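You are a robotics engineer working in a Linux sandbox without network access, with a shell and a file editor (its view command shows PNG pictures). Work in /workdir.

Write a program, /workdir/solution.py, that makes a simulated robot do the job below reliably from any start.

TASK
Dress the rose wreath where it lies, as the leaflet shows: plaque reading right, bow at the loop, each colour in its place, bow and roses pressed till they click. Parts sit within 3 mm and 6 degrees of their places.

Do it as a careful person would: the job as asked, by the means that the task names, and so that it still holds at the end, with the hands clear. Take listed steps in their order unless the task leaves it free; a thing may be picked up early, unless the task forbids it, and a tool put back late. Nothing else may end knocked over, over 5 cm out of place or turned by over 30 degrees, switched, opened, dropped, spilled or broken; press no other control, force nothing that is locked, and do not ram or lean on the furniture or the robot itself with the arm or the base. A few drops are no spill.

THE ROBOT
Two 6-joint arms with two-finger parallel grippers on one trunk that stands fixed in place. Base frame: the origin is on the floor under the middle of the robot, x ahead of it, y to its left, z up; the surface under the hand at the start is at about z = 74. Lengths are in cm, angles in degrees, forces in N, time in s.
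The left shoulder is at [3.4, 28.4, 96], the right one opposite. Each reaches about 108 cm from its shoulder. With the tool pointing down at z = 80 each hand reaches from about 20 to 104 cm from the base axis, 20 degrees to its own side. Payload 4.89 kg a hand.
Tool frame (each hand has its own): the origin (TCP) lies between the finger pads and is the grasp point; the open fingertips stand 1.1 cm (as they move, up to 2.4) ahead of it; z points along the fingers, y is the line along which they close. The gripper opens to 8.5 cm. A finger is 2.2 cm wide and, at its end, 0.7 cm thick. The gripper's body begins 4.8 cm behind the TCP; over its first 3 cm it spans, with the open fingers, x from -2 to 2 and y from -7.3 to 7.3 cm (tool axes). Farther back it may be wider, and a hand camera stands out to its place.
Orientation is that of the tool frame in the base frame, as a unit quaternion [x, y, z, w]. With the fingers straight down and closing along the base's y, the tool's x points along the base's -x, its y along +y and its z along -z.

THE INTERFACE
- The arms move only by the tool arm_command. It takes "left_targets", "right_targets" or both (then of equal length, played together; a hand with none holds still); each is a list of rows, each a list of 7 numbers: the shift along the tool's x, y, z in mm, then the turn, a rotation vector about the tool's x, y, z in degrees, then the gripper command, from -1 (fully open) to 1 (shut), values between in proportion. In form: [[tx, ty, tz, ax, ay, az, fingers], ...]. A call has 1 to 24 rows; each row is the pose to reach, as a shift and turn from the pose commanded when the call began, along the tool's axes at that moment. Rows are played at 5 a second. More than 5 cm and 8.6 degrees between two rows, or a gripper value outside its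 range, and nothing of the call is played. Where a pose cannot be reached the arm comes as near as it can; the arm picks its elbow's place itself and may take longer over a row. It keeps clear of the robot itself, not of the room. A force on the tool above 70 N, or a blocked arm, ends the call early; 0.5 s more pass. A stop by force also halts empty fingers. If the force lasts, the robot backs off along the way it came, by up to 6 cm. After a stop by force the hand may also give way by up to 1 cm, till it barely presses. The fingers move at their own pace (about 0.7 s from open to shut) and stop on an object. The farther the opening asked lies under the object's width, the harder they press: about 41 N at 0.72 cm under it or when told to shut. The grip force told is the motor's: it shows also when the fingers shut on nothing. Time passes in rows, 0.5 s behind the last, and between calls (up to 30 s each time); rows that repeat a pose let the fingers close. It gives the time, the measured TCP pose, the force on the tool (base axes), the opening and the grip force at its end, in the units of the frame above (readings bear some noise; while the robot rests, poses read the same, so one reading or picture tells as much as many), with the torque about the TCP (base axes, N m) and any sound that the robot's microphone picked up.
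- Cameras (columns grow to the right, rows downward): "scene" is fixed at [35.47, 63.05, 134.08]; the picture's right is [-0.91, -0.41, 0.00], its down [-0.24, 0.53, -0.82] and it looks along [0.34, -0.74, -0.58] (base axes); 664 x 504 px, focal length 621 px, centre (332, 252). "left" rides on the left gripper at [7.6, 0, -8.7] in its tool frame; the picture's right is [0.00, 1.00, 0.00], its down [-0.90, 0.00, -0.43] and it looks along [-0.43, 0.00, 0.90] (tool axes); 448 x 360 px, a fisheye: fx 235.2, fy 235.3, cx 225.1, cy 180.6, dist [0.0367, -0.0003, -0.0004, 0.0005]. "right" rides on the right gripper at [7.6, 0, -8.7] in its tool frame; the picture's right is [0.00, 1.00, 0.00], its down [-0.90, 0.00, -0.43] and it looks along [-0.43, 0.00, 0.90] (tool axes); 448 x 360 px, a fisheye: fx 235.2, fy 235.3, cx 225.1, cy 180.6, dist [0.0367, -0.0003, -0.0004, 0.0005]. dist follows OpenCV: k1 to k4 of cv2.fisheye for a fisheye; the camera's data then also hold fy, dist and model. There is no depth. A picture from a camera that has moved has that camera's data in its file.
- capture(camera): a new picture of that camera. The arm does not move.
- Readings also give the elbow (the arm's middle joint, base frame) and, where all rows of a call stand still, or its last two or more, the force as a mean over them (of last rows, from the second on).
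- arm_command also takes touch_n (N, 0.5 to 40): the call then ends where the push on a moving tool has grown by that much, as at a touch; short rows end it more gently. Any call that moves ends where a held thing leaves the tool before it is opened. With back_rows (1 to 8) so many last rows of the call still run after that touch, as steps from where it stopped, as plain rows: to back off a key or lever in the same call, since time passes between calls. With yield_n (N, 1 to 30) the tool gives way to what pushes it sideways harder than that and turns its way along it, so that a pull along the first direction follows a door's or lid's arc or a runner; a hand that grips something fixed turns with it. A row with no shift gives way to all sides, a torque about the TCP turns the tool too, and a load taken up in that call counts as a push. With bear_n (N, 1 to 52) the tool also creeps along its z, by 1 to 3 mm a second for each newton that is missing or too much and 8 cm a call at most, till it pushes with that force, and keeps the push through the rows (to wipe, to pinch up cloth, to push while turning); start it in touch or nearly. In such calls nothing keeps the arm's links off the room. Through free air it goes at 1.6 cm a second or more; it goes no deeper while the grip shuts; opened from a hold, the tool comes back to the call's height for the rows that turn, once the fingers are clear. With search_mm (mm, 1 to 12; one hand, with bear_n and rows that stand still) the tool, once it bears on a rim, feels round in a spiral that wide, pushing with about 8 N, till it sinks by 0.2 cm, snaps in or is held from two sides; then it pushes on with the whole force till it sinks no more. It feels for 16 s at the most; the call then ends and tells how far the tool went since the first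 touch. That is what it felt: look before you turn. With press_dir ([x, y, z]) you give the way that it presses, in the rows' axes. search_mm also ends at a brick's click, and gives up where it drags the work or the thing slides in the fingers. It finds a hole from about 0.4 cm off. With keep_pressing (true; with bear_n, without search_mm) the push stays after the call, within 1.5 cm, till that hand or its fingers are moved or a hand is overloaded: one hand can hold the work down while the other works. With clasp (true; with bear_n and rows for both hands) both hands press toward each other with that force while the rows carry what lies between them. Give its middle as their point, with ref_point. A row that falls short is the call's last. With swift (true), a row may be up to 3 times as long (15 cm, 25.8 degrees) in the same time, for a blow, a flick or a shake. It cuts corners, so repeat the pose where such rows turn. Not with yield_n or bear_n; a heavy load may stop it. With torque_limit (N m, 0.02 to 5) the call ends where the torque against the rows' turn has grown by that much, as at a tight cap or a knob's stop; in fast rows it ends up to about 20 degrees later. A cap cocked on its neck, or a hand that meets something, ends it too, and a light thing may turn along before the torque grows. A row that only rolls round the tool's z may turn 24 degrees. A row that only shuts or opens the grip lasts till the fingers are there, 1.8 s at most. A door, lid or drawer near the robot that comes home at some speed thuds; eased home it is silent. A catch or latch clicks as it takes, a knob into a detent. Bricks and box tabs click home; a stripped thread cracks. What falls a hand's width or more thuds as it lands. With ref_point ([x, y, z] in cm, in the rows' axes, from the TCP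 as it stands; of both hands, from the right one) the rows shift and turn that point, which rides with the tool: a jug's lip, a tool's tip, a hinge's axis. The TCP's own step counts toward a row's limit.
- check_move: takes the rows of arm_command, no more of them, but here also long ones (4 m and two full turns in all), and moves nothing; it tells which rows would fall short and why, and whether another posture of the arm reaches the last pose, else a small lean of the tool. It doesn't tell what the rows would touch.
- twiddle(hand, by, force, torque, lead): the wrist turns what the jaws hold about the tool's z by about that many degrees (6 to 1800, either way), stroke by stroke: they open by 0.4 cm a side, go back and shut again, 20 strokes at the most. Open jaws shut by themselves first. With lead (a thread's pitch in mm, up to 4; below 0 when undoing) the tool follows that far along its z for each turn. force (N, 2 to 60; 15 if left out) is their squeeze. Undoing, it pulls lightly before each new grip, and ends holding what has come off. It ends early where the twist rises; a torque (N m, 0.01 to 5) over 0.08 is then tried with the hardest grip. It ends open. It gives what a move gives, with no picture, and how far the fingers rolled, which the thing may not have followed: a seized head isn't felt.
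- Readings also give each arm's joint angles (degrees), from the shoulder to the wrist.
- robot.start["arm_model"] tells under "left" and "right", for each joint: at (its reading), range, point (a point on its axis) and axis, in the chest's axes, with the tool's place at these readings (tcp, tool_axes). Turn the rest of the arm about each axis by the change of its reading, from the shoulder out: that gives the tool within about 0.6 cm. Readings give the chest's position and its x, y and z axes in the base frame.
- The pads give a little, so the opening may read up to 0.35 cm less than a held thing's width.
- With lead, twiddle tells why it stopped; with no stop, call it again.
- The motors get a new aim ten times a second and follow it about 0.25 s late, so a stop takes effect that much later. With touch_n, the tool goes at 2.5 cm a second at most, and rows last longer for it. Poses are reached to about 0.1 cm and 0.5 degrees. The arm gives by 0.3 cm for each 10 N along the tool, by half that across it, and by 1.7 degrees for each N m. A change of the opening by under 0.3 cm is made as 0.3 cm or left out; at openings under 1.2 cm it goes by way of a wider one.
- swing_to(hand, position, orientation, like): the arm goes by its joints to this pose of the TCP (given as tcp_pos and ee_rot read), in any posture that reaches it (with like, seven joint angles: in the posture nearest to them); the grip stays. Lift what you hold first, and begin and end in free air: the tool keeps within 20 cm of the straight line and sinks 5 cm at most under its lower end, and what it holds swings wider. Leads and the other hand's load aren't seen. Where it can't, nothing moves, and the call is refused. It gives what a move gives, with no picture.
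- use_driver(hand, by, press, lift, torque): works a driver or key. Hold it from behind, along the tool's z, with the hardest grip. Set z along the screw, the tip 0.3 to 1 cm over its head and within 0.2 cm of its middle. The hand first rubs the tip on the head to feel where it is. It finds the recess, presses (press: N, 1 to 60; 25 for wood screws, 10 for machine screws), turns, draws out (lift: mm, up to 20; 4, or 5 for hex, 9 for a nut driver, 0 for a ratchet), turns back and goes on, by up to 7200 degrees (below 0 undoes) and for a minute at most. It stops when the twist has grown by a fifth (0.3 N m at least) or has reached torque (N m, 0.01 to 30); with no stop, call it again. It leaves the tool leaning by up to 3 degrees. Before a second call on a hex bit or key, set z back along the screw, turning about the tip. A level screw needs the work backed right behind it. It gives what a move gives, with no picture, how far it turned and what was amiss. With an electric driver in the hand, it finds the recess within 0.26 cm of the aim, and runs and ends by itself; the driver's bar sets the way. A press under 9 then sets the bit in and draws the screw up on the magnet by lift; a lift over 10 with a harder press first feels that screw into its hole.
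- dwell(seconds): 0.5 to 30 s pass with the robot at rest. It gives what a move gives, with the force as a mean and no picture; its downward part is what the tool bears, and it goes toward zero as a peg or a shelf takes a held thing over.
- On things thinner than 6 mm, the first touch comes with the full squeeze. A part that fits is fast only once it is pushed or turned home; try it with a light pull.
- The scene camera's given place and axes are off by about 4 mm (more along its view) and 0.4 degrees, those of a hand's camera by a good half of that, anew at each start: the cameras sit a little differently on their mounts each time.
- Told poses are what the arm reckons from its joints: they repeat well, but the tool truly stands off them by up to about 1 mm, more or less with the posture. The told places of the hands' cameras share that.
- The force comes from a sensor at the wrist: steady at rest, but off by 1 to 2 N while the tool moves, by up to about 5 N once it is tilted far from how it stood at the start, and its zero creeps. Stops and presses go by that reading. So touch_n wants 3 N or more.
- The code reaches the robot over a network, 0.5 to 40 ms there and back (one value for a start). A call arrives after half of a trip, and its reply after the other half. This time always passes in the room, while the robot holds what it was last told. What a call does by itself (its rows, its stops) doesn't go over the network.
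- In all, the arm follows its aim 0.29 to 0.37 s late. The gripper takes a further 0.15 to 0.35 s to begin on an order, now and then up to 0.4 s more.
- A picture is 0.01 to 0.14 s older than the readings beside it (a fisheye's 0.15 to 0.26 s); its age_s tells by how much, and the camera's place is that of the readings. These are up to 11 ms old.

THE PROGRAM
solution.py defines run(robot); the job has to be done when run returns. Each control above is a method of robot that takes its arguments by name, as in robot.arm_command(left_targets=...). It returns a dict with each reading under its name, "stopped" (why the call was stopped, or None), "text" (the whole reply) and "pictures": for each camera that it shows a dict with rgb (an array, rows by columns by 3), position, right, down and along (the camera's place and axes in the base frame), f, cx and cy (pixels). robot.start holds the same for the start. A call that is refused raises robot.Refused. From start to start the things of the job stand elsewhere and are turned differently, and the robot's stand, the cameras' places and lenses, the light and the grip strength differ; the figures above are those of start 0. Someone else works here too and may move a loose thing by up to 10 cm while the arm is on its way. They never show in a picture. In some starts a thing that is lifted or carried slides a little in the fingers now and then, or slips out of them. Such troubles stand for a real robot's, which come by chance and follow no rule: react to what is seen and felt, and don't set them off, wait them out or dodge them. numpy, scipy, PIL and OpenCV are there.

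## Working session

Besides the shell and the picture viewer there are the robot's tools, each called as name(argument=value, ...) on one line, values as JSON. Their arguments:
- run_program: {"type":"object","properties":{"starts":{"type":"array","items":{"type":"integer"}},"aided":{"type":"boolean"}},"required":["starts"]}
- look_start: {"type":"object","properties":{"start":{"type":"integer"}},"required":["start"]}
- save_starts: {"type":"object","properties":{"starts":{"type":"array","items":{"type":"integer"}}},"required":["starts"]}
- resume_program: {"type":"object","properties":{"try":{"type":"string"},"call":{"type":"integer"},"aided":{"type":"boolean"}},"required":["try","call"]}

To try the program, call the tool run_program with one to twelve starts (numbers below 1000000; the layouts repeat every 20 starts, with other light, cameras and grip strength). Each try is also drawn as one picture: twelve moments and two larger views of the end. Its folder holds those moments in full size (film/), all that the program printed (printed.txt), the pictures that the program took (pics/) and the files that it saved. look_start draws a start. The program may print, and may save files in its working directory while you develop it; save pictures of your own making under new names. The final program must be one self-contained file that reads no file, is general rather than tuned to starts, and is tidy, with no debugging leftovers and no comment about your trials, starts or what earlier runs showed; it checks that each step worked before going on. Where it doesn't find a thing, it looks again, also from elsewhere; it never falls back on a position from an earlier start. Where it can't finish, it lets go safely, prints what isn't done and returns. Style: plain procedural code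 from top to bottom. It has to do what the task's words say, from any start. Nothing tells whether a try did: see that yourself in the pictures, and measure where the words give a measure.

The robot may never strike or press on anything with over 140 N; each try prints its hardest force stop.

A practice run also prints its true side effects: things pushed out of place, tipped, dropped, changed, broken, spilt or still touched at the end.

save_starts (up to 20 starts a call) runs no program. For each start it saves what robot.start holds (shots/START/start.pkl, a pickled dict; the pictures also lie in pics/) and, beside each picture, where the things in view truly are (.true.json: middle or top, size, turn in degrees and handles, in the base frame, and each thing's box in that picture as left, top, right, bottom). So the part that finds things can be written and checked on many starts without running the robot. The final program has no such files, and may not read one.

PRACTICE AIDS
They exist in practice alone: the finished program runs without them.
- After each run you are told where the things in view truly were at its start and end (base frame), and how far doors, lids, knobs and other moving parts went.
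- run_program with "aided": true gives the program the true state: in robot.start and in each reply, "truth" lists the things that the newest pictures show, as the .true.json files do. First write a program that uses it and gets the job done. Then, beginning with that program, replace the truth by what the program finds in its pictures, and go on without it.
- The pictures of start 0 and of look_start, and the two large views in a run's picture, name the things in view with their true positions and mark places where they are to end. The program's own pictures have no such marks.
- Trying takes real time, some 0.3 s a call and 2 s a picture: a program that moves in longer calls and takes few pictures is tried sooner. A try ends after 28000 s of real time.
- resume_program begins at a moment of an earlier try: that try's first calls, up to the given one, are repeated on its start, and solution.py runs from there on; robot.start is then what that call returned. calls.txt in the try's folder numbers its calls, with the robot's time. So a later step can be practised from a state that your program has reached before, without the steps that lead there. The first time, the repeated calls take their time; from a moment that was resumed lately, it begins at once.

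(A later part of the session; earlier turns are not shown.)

View /tmp/sc0.png

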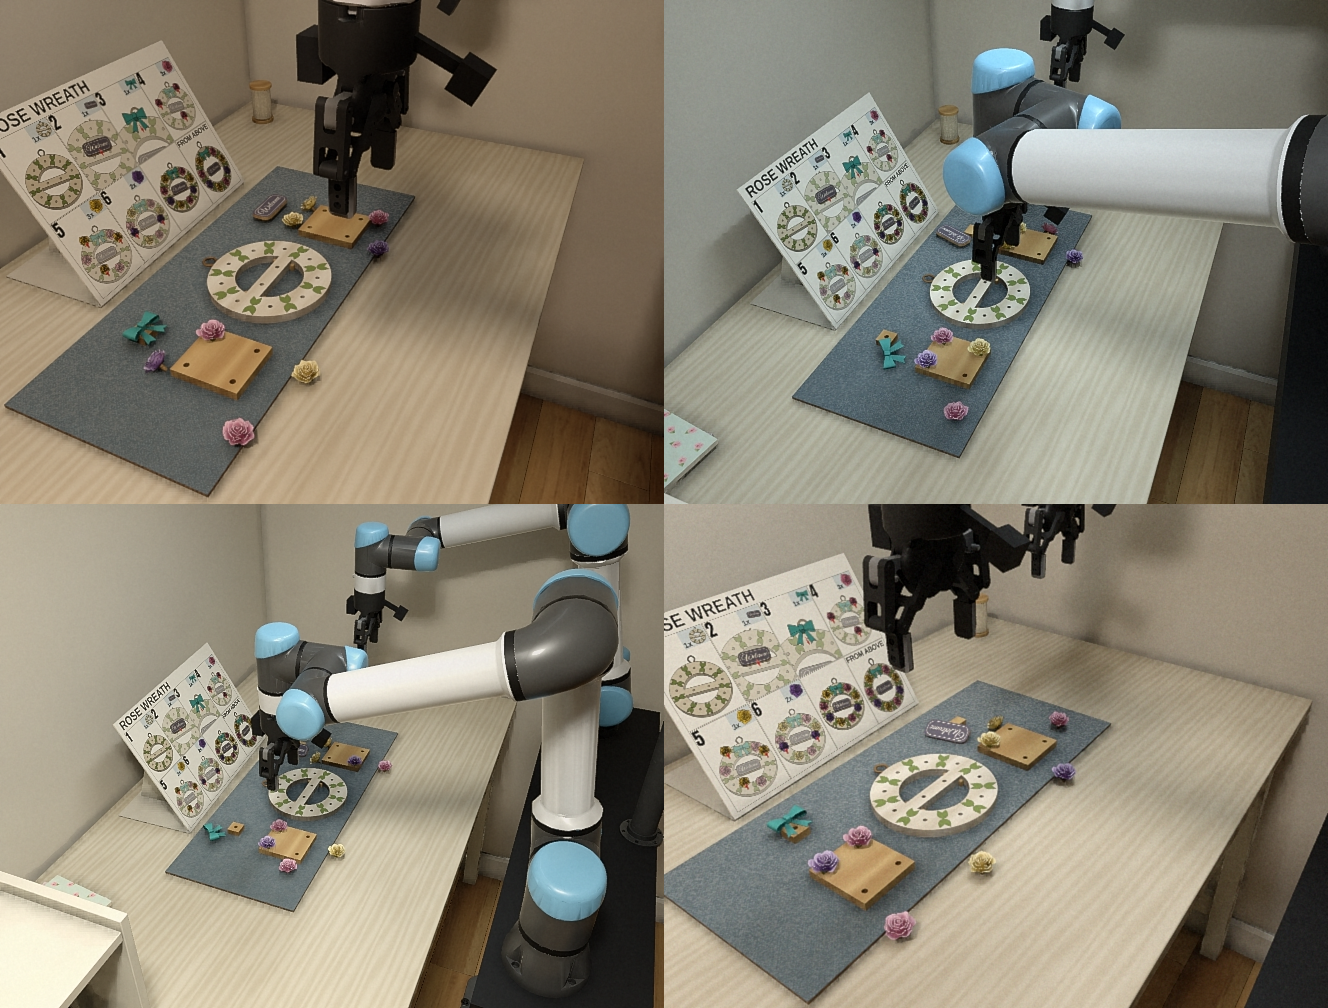

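```bash
cd /workdir; python3 -c "
import cv2,numpy as np
i=cv2.imread('shots/0/pics/000_scene.png')
cv2.imwrite('/tmp/a.png',cv2.resize(i[30:310,0:260],None,fx=4,fy=4,interpolation=cv2.INTER_CUBIC))
cv2.imwrite('/tmp/b.png',cv2.resize(i[180:460,100:420],None,fx=4,fy=4,interpolation=cv2.INTER_CUBIC))
"
```

```text
(no output)
```

View /tmp/a.png

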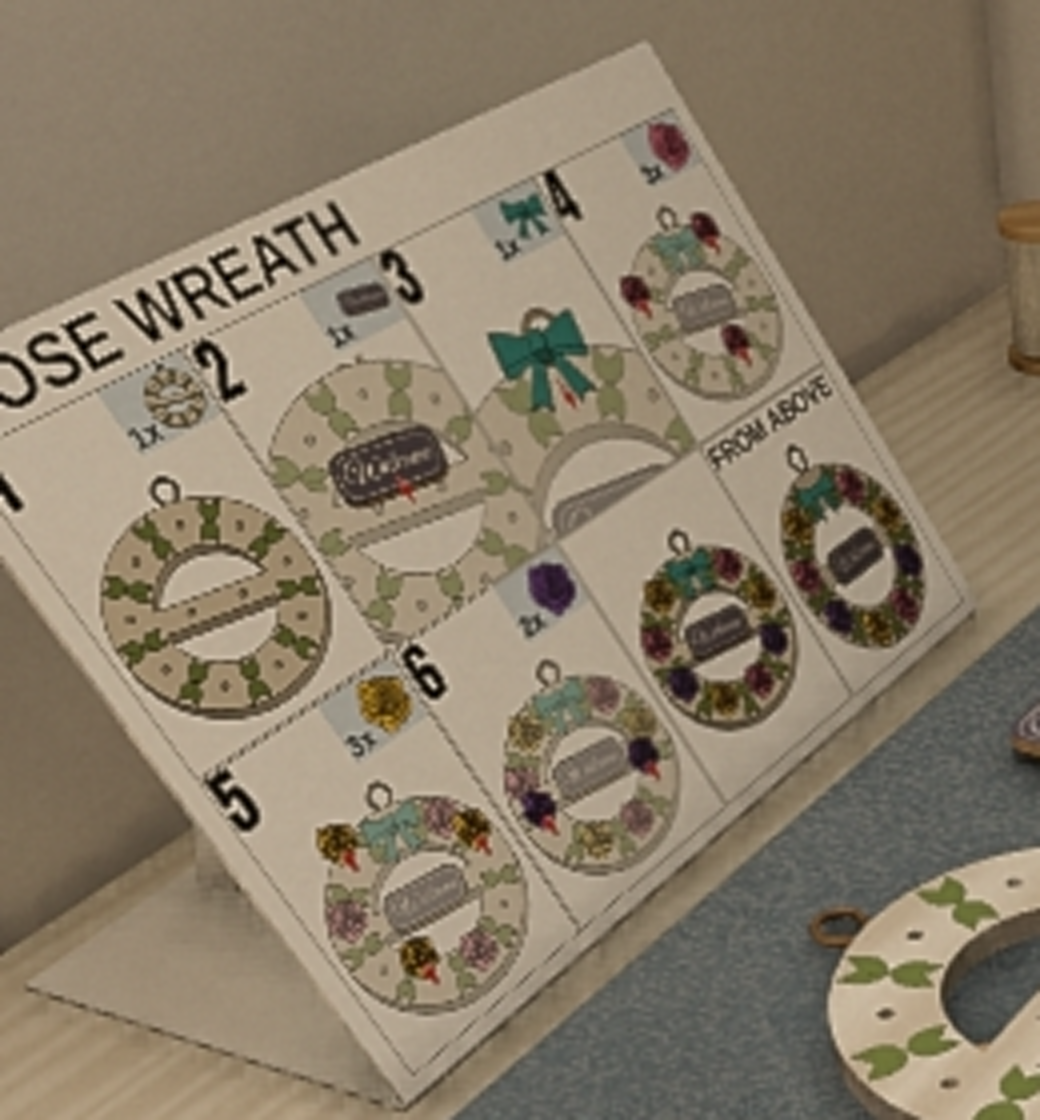

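View /tmp/b.png

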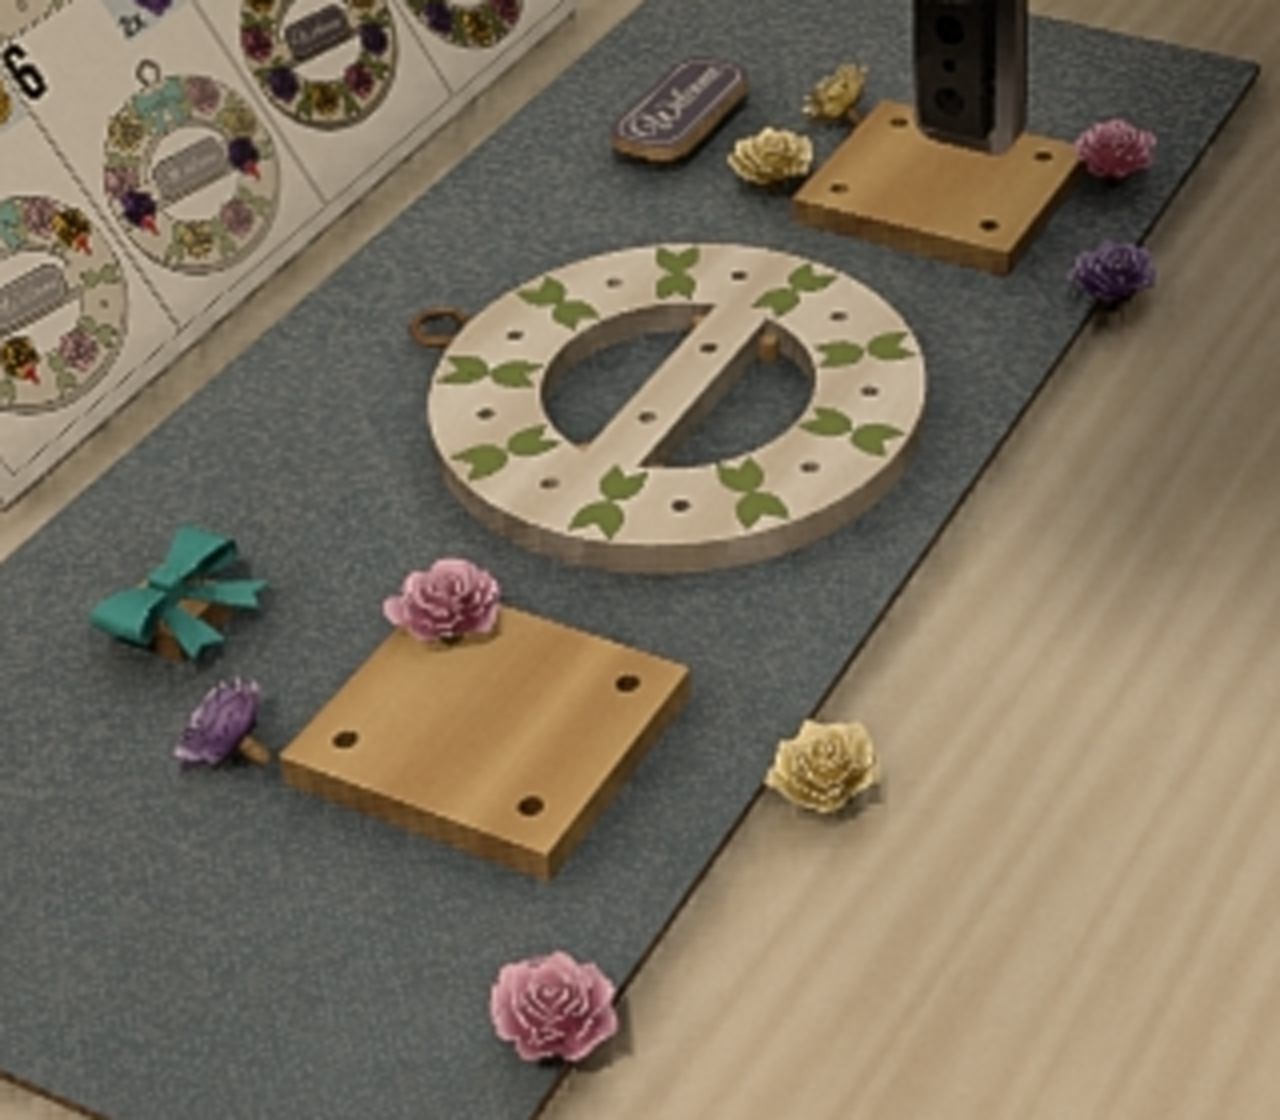

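View /tmp/sc4.png

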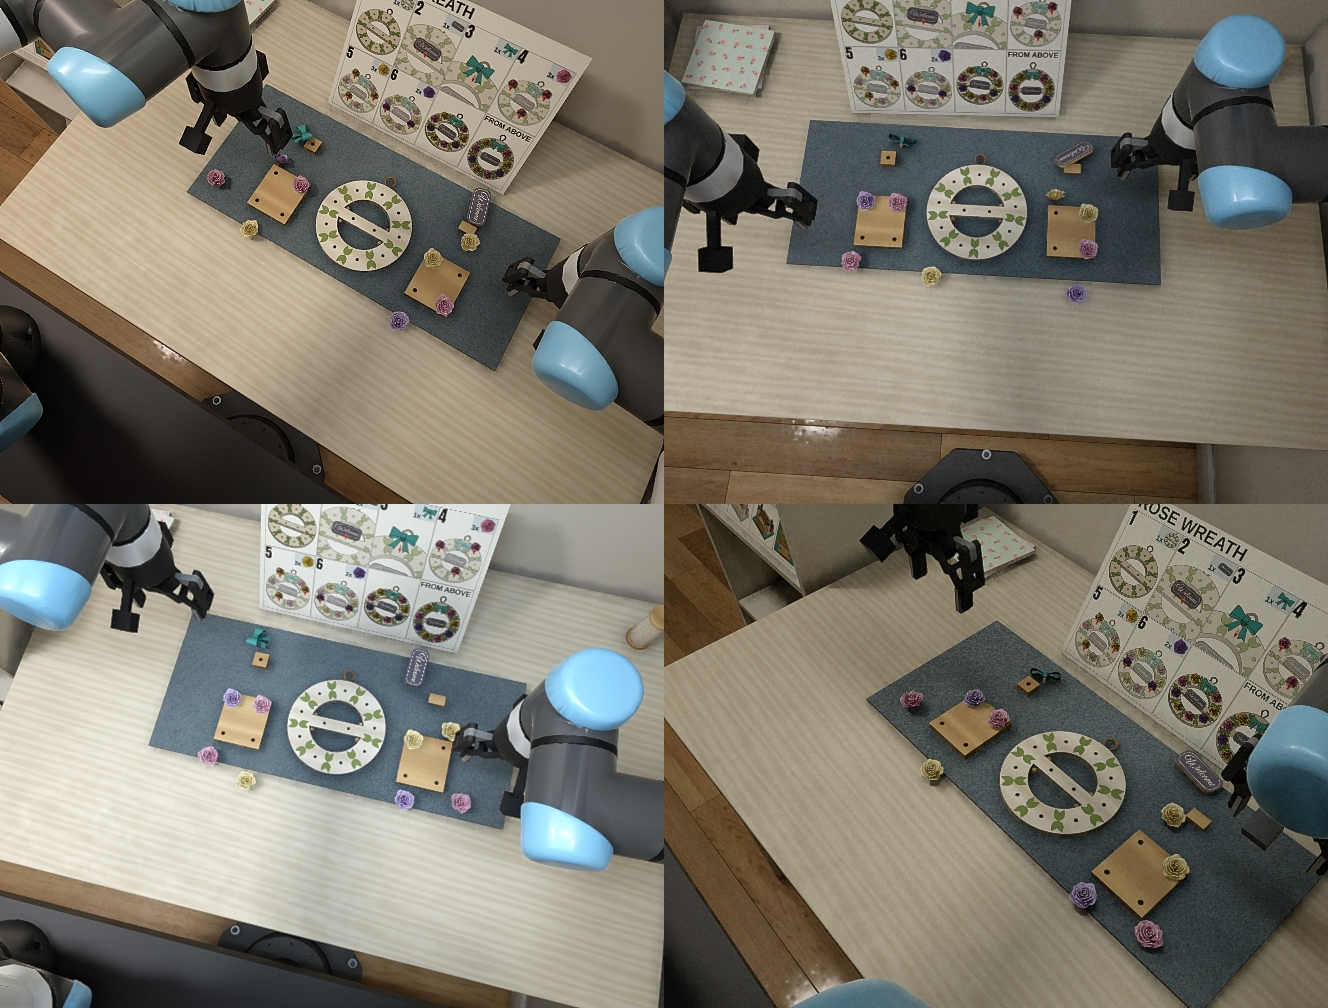

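View /tmp/sc16.png

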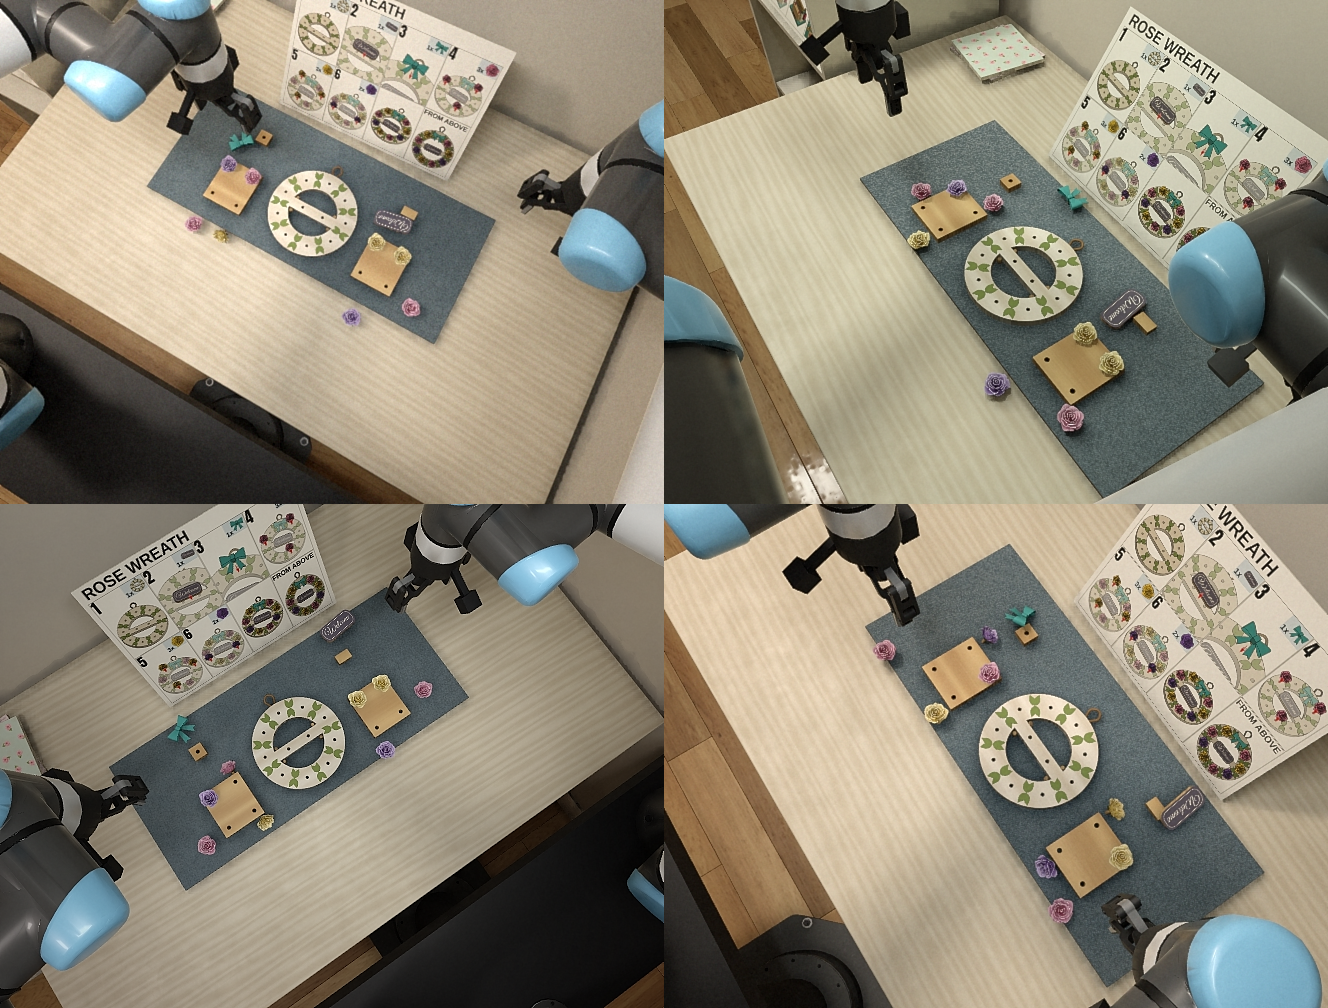

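```bash
mkdir -p /workdir/dev && cd /workdir/dev && cat > base.py <<'EOF'
import numpy as np, cv2, pickle
from scipy.spatial.transform import Rotation as Rot
DOWN = np.diag([-1.0, 1.0, -1.0])
CAM_AT = np.array([7.6, 0, -8.7])
S = {}
def unit(v):
    v = np.asarray(v, float); return v / np.linalg.norm(v)
def rz(d): return Rot.from_euler('z', d, degrees=True).as_matrix()
def ry(d): return Rot.from_euler('y', d, degrees=True).as_matrix()
def rx(d): return Rot.from_euler('x', d, degrees=True).as_matrix()
def init(robot):
    S['robot'] = robot; S['r'] = robot.start
    S['grip'] = {h: (-1.0 if robot.start[h+'_opening'] > 8.3 else 1.0) for h in ('left','right')}
def pose(h):
    r = S['r']; return np.array(r[h+'_tcp_pos']), Rot.from_quat(r[h+'_ee_rot']).as_matrix()
def rows_to(h, p, R, n, g):
    p0, R0 = pose(h)
    t = R0.T @ (np.asarray(p) - p0) * 10
    a = Rot.from_matrix(R0.T @ R).as_rotvec(degrees=True)
    return [[*map(float, t*(i+1)/n), *map(float, a*(i+1)/n), float(g)] for i in range(n)]
def nrows(h, p, R, step=4.0, ang=8.0):
    p0, R0 = pose(h)
    return max(1, int(np.ceil(max(np.linalg.norm(p-p0)/step, np.degrees(Rot.from_matrix(R0.T@R).magnitude())/ang))))
def move(h, p, R, g=None, step=4.0, hold=1, **kw):
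    p = np.asarray(p, float)
    if g is not None: S['grip'][h] = g
    while True:
        n = nrows(h, p, R, step)
        rows = rows_to(h, p, R, n, S['grip'][h])
        last = n + hold <= 24
        rows = rows + [rows[-1]]*hold if last else rows[:20]
        S['r'] = S['robot'].arm_command(**{h+'_targets': rows}, **kw)
        if last or S['r']['stopped']: break
    if S['r']['stopped']: print('stopped', S['r']['stopped'])
    return S['r']
def grip(h, g, n=1):
    S['grip'][h] = g
    S['r'] = S['robot'].arm_command(**{h+'_targets': [[0,0,0,0,0,0,float(g)]]*n})
    return S['r']
def snap(cam, name):
    r = S['robot'].capture(camera=cam)
    pickle.dump(r, open(f'{name}.pkl','wb'))
    return r
def look_pose(target, dist, az, el):
    """camera dist from the target, seen from azimuth az (0: from the robot's side) and el degrees off vertical"""
    R = rz(az) @ ry(-(el-25.5)) @ DOWN
    along = R @ np.array([-0.4307, 0, 0.9025])
    c = np.asarray(target) - dist*along
    return c - R @ CAM_AT, R
def truth(name):
    return [t for t in S['r'].get('truth', {}).get('things', []) if name in t['name']] if isinstance(S['r'].get('truth'), dict) else [t for t in S['r'].get('truth', []) if name in t['name']]
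EOF
cat > e1.py <<'EOF'
def run(robot):
    init(robot)
    print(robot.start.get('truth'))
    move('right', [60,-40,105], DOWN)
    ring = np.array([77.3,-1.5,76.2])
    p,R = look_pose(ring, 32, 0, 10); r = move('left', p, R); print(r['text']); print(r.keys(), r['pictures'].keys())
    r = snap('left','ring_far'); print(r['text']); print(r.keys())
    p,R = look_pose(ring, 20, 0, 10); move('left', p, R); snap('left','ring_near')
    p,R = look_pose([106,-1.5,87], 30, 0, 55); move('left', p, R); snap('left','leaf')
    p,R = look_pose([82,18,76], 19, 0, 25); move('left', p+[0,0,8], R);move('left', p, R); snap('left','bow')
    p,R = look_pose([80,20.7,76], 17, 90, 45); move('left', p+[0,0,8], R);move('left', p, R); snap('left','rose')
    snap('scene','scene')
    move('left', p+[0,0,10], R)
    p,R = look_pose([83,-19.5,76], 19, 0, 25); move('right', p+[0,0,8], R);move('right', p, R); snap('right','plaque')
    move('right', [60,-40,105], DOWN)
EOF
cat base.py e1.py > ../solution.py
```

```text
(no output)
```

run_program(starts=[0], aided=true)

```text
start 0: the program ran to its end; ended at 24 s after 19 calls; force stops 0; side effects: none; picture: runs/002_start0/film.png
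truly, at the start (base frame, cm): welcome plaque middle [85.9, -19.5, 75.8], turned -90.0 degrees; pink wreath rose middle [66.4, -23.3, 76.2], turned -170.0 degrees; yellow wreath rose middle [61.8, 14.0, 75.4], turned 144.0 degrees; purple wreath rose middle [80.0, 20.7, 75.8], turned 163.0 degrees; pink wreath rose middle [76.4, 13.5, 76.5], turned -90.0 degrees; yellow wreath rose middle [79.6, -23.2, 75.8], turned -63.0 degrees; purple wreath rose middle [63.4, -15.7, 75.4], turned 130.0 degrees; pink wreath rose middle [64.3, 26.3, 76.2], turned 50.0 degrees; yellow wreath rose middle [79.7, -16.6, 76.2], turned 127.0 degrees; card bow middle [84.9, 16.5, 76.2], turned -90.0 degrees; wreath ring middle [77.3, -1.5, 75.5], turned -90.0 degrees; wreath project board middle [78.9, -1.5, 75.0], turned -90.0 degrees
truly, at the end (base frame, cm): welcome plaque middle [85.9, -19.5, 75.8], turned -90.0 degrees; pink wreath rose middle [66.4, -23.3, 76.2], turned -170.0 degrees; yellow wreath rose middle [61.8, 14.0, 75.4], turned 144.0 degrees; purple wreath rose middle [80.0, 20.7, 75.8], turned 163.0 degrees; pink wreath rose middle [76.4, 13.5, 76.5], turned -90.0 degrees; yellow wreath rose middle [79.6, -23.2, 75.8], turned -63.0 degrees; purple wreath rose middle [63.4, -15.7, 75.4], turned 130.0 degrees; pink wreath rose middle [64.3, 26.3, 76.2], turned 50.0 degrees; yellow wreath rose middle [79.7, -16.6, 76.2], turned 127.0 degrees; card bow middle [84.9, 16.5, 76.2], turned -90.0 degrees; wreath ring middle [77.3, -1.5, 75.5], turned -90.0 degrees; wreath project board middle [78.9, -1.5, 75.0], turned -90.0 degrees; wreath leaflet middle [106.1, -7.2, 87.3], turned -89.0 degrees
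2.8], 'yaw': -90.0, 'tilt': 0, 'foot_top_z': [75.1, 77.9]}, {'name': 'yellow wreath rose', 'centre': [79.6, -23.2, 75.8], 'size': [3.4, 3.4, 2.8], 'yaw': -63.0, 'tilt': 51, 'foot_top_z': [73.1, 78.6]}, {'name': 'purple wreath rose', 'centre': [63.4, -15.7, 75.4], 'size': [3.4, 3.4, 2.8], 'yaw': 130.0, 'tilt': 0, 'foot_top_z': [74.0, 76.8]}, {'name': 'pink wreath rose', 'centre': [64.3, 26.3, 76.2], 'size': [3.4, 3.4, 2.8], 'yaw': 50.0, 'tilt': 0, 'foot_top_z': [74.8, 77.6]}, {'name': 'yellow wreath rose', 'centre': [79.7, -16.6, 76.2], 'size': [3.4, 3.4, 2.8], 'yaw': 127.0, 'tilt': 0, 'foot_top_z': [74.8, 77.6]}, {'name': 'card bow', 'centre': [84.9, 16.5, 76.2], 'size': [5.2, 4.2, 2.2], 'yaw': -90.0, 'tilt': 0, 'foot_top_z': [75.1, 77.3]}, {'name': 'wreath ring', 'centre': [77.3, -1.5, 75.5], 'size': [19.0, 21.9, 1.4], 'yaw': -90.0, 'tilt': 0, 'foot_top_z': [74.8, 76.2]}, {'name': 'wreath project board', 'centre': [78.9, -1.5, 75.0], 'size': [70.0, 30.0, 2.1], 'yaw': -90.0, 'tilt': 0, 'foot_top_z': [74.0, 76.1]}]
clock: 4.2
left_tcp_pos: [76.19, -1.1, 97.38]
left_ee_rot: [0.001, 0.992, -0.001, -0.129]
left_wrist_force: [0.5, -0.4, -0.1]
left_ft_torque: [0.05, 0.11, -0.02]
left_opening: 8.51
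left_grip_force: 0.1
left_joint angles: [20.6, 68.1, 0.0, 5.1, 59.3, 84.6, 19.9]
left_elbow: [42.69, 27.5, 111.8]
left hand out of reach, approached as far as the arm can: row 9 (row 9: joint 3 at its end (1 is at the shoulder); short by 0.7 cm and 0.0 degrees)
right_tcp_pos: [60.02, -40.02, 105.03]
right_ee_rot: [0.0, 1.0, -0.001, 0.001]
right_wrist_force: [-0.4, -0.5, 0.7]
right_ft_torque: [0.07, -0.05, 0.01]
right_opening: 8.51
right_grip_force: 0.0
right_joint angles: [-12.2, 5.7, 0.0, 97.8, 103.5, 90.1, -12.2]
right_elbow: [10.2, -42.18, 138.3]
left joints allow a turn about the tool's z of: [190.0, -150.0]
chest position: [0.01, 0.01, 96.0]
chest axes: [[1.0, 0.0, 0.0], [0.0, 1.0, 0.0], [0.0, 0.0, 1.0]]
dict_keys(['stopped', 'text', 'clock', 'left_tcp_pos', 'left_ee_rot', 'left_wrist_force', 'left_ft_torque', 'left_opening', 'left_grip_force', 'left_joint angles', 'left_elbow', 'left hand out of reach, approached as far as the arm can', 'right_tcp_pos', 'right_ee_rot', 'right_wrist_force', 'right_ft_torque', 'right_opening', 'right_grip_force', 'right_joint angles', 'right_elbow', "left joints allow a turn about the tool's z of", 'chest position', 'chest axes', 'truth', 'pictures']) dict_keys([])
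taken
dict_keys(['stopped', 'text', 'taken', 'truth', 'pictures'])
```

```bash
cd /workdir; ls -R runs/002_start0 | head -60; cat runs/002_start0/calls.txt; python3 -c "
import cv2,numpy as np,glob
fs=sorted(glob.glob('runs/002_start0/pics/*.png')); print(fs)
for f in fs:
    i=cv2.imread(f); cv2.imwrite('/tmp/'+f.split('/')[-1],cv2.resize(i,None,fx=2.5,fy=2.5,interpolation=cv2.INTER_CUBIC))
"
```

```text
runs/002_start0:
bow.pkl
calls.txt
film
film.png
leaf.pkl
pics
plaque.pkl
printed.txt
ring_far.pkl
ring_near.pkl
rose.pkl
scene.pkl
solution.py

runs/002_start0/film:
00_0s.png
01_0s.png
02_6s.png
03_6s.png
04_11s.png
05_11s.png
06_16s.png
07_16s.png
08_21s.png
09_21s.png
10_24s.png
11_24s.png

runs/002_start0/pics:
000_left.json
000_left.png
000_right.json
000_right.png
000_scene.json
000_scene.png
003_left.json
003_left.png
006_left.json
006_left.png
008_left.json
008_left.png
012_left.json
012_left.png
015_left.json
015_left.png
016_scene.json
016_scene.png
021_right.json
021_right.png
1 1.5 s arm_command
2 4.2 s arm_command
3 4.2 s capture
4 5.9 s arm_command
5 5.9 s capture
6 7.9 s arm_command
7 7.9 s capture
8 10.0 s arm_command
9 11.4 s arm_command
10 11.5 s capture
11 14.7 s arm_command
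12 16.0 s arm_command
13 16.0 s capture
14 16.0 s capture
15 17.5 s arm_command
16 20.1 s arm_command
17 21.4 s arm_command
18 21.4 s capture
19 24.3 s arm_command
['runs/002_start0/pics/000_left.png', 'runs/002_start0/pics/000_right.png', 'runs/002_start0/pics/000_scene.png', 'runs/002_start0/pics/003_left.png', 'runs/002_start0/pics/006_left.png', 'runs/002_start0/pics/008_left.png', 'runs/002_start0/pics/012_left.png', 'runs/002_start0/pics/015_left.png', 'runs/002_start0/pics/016_scene.png', 'runs/002_start0/pics/021_right.png']
```

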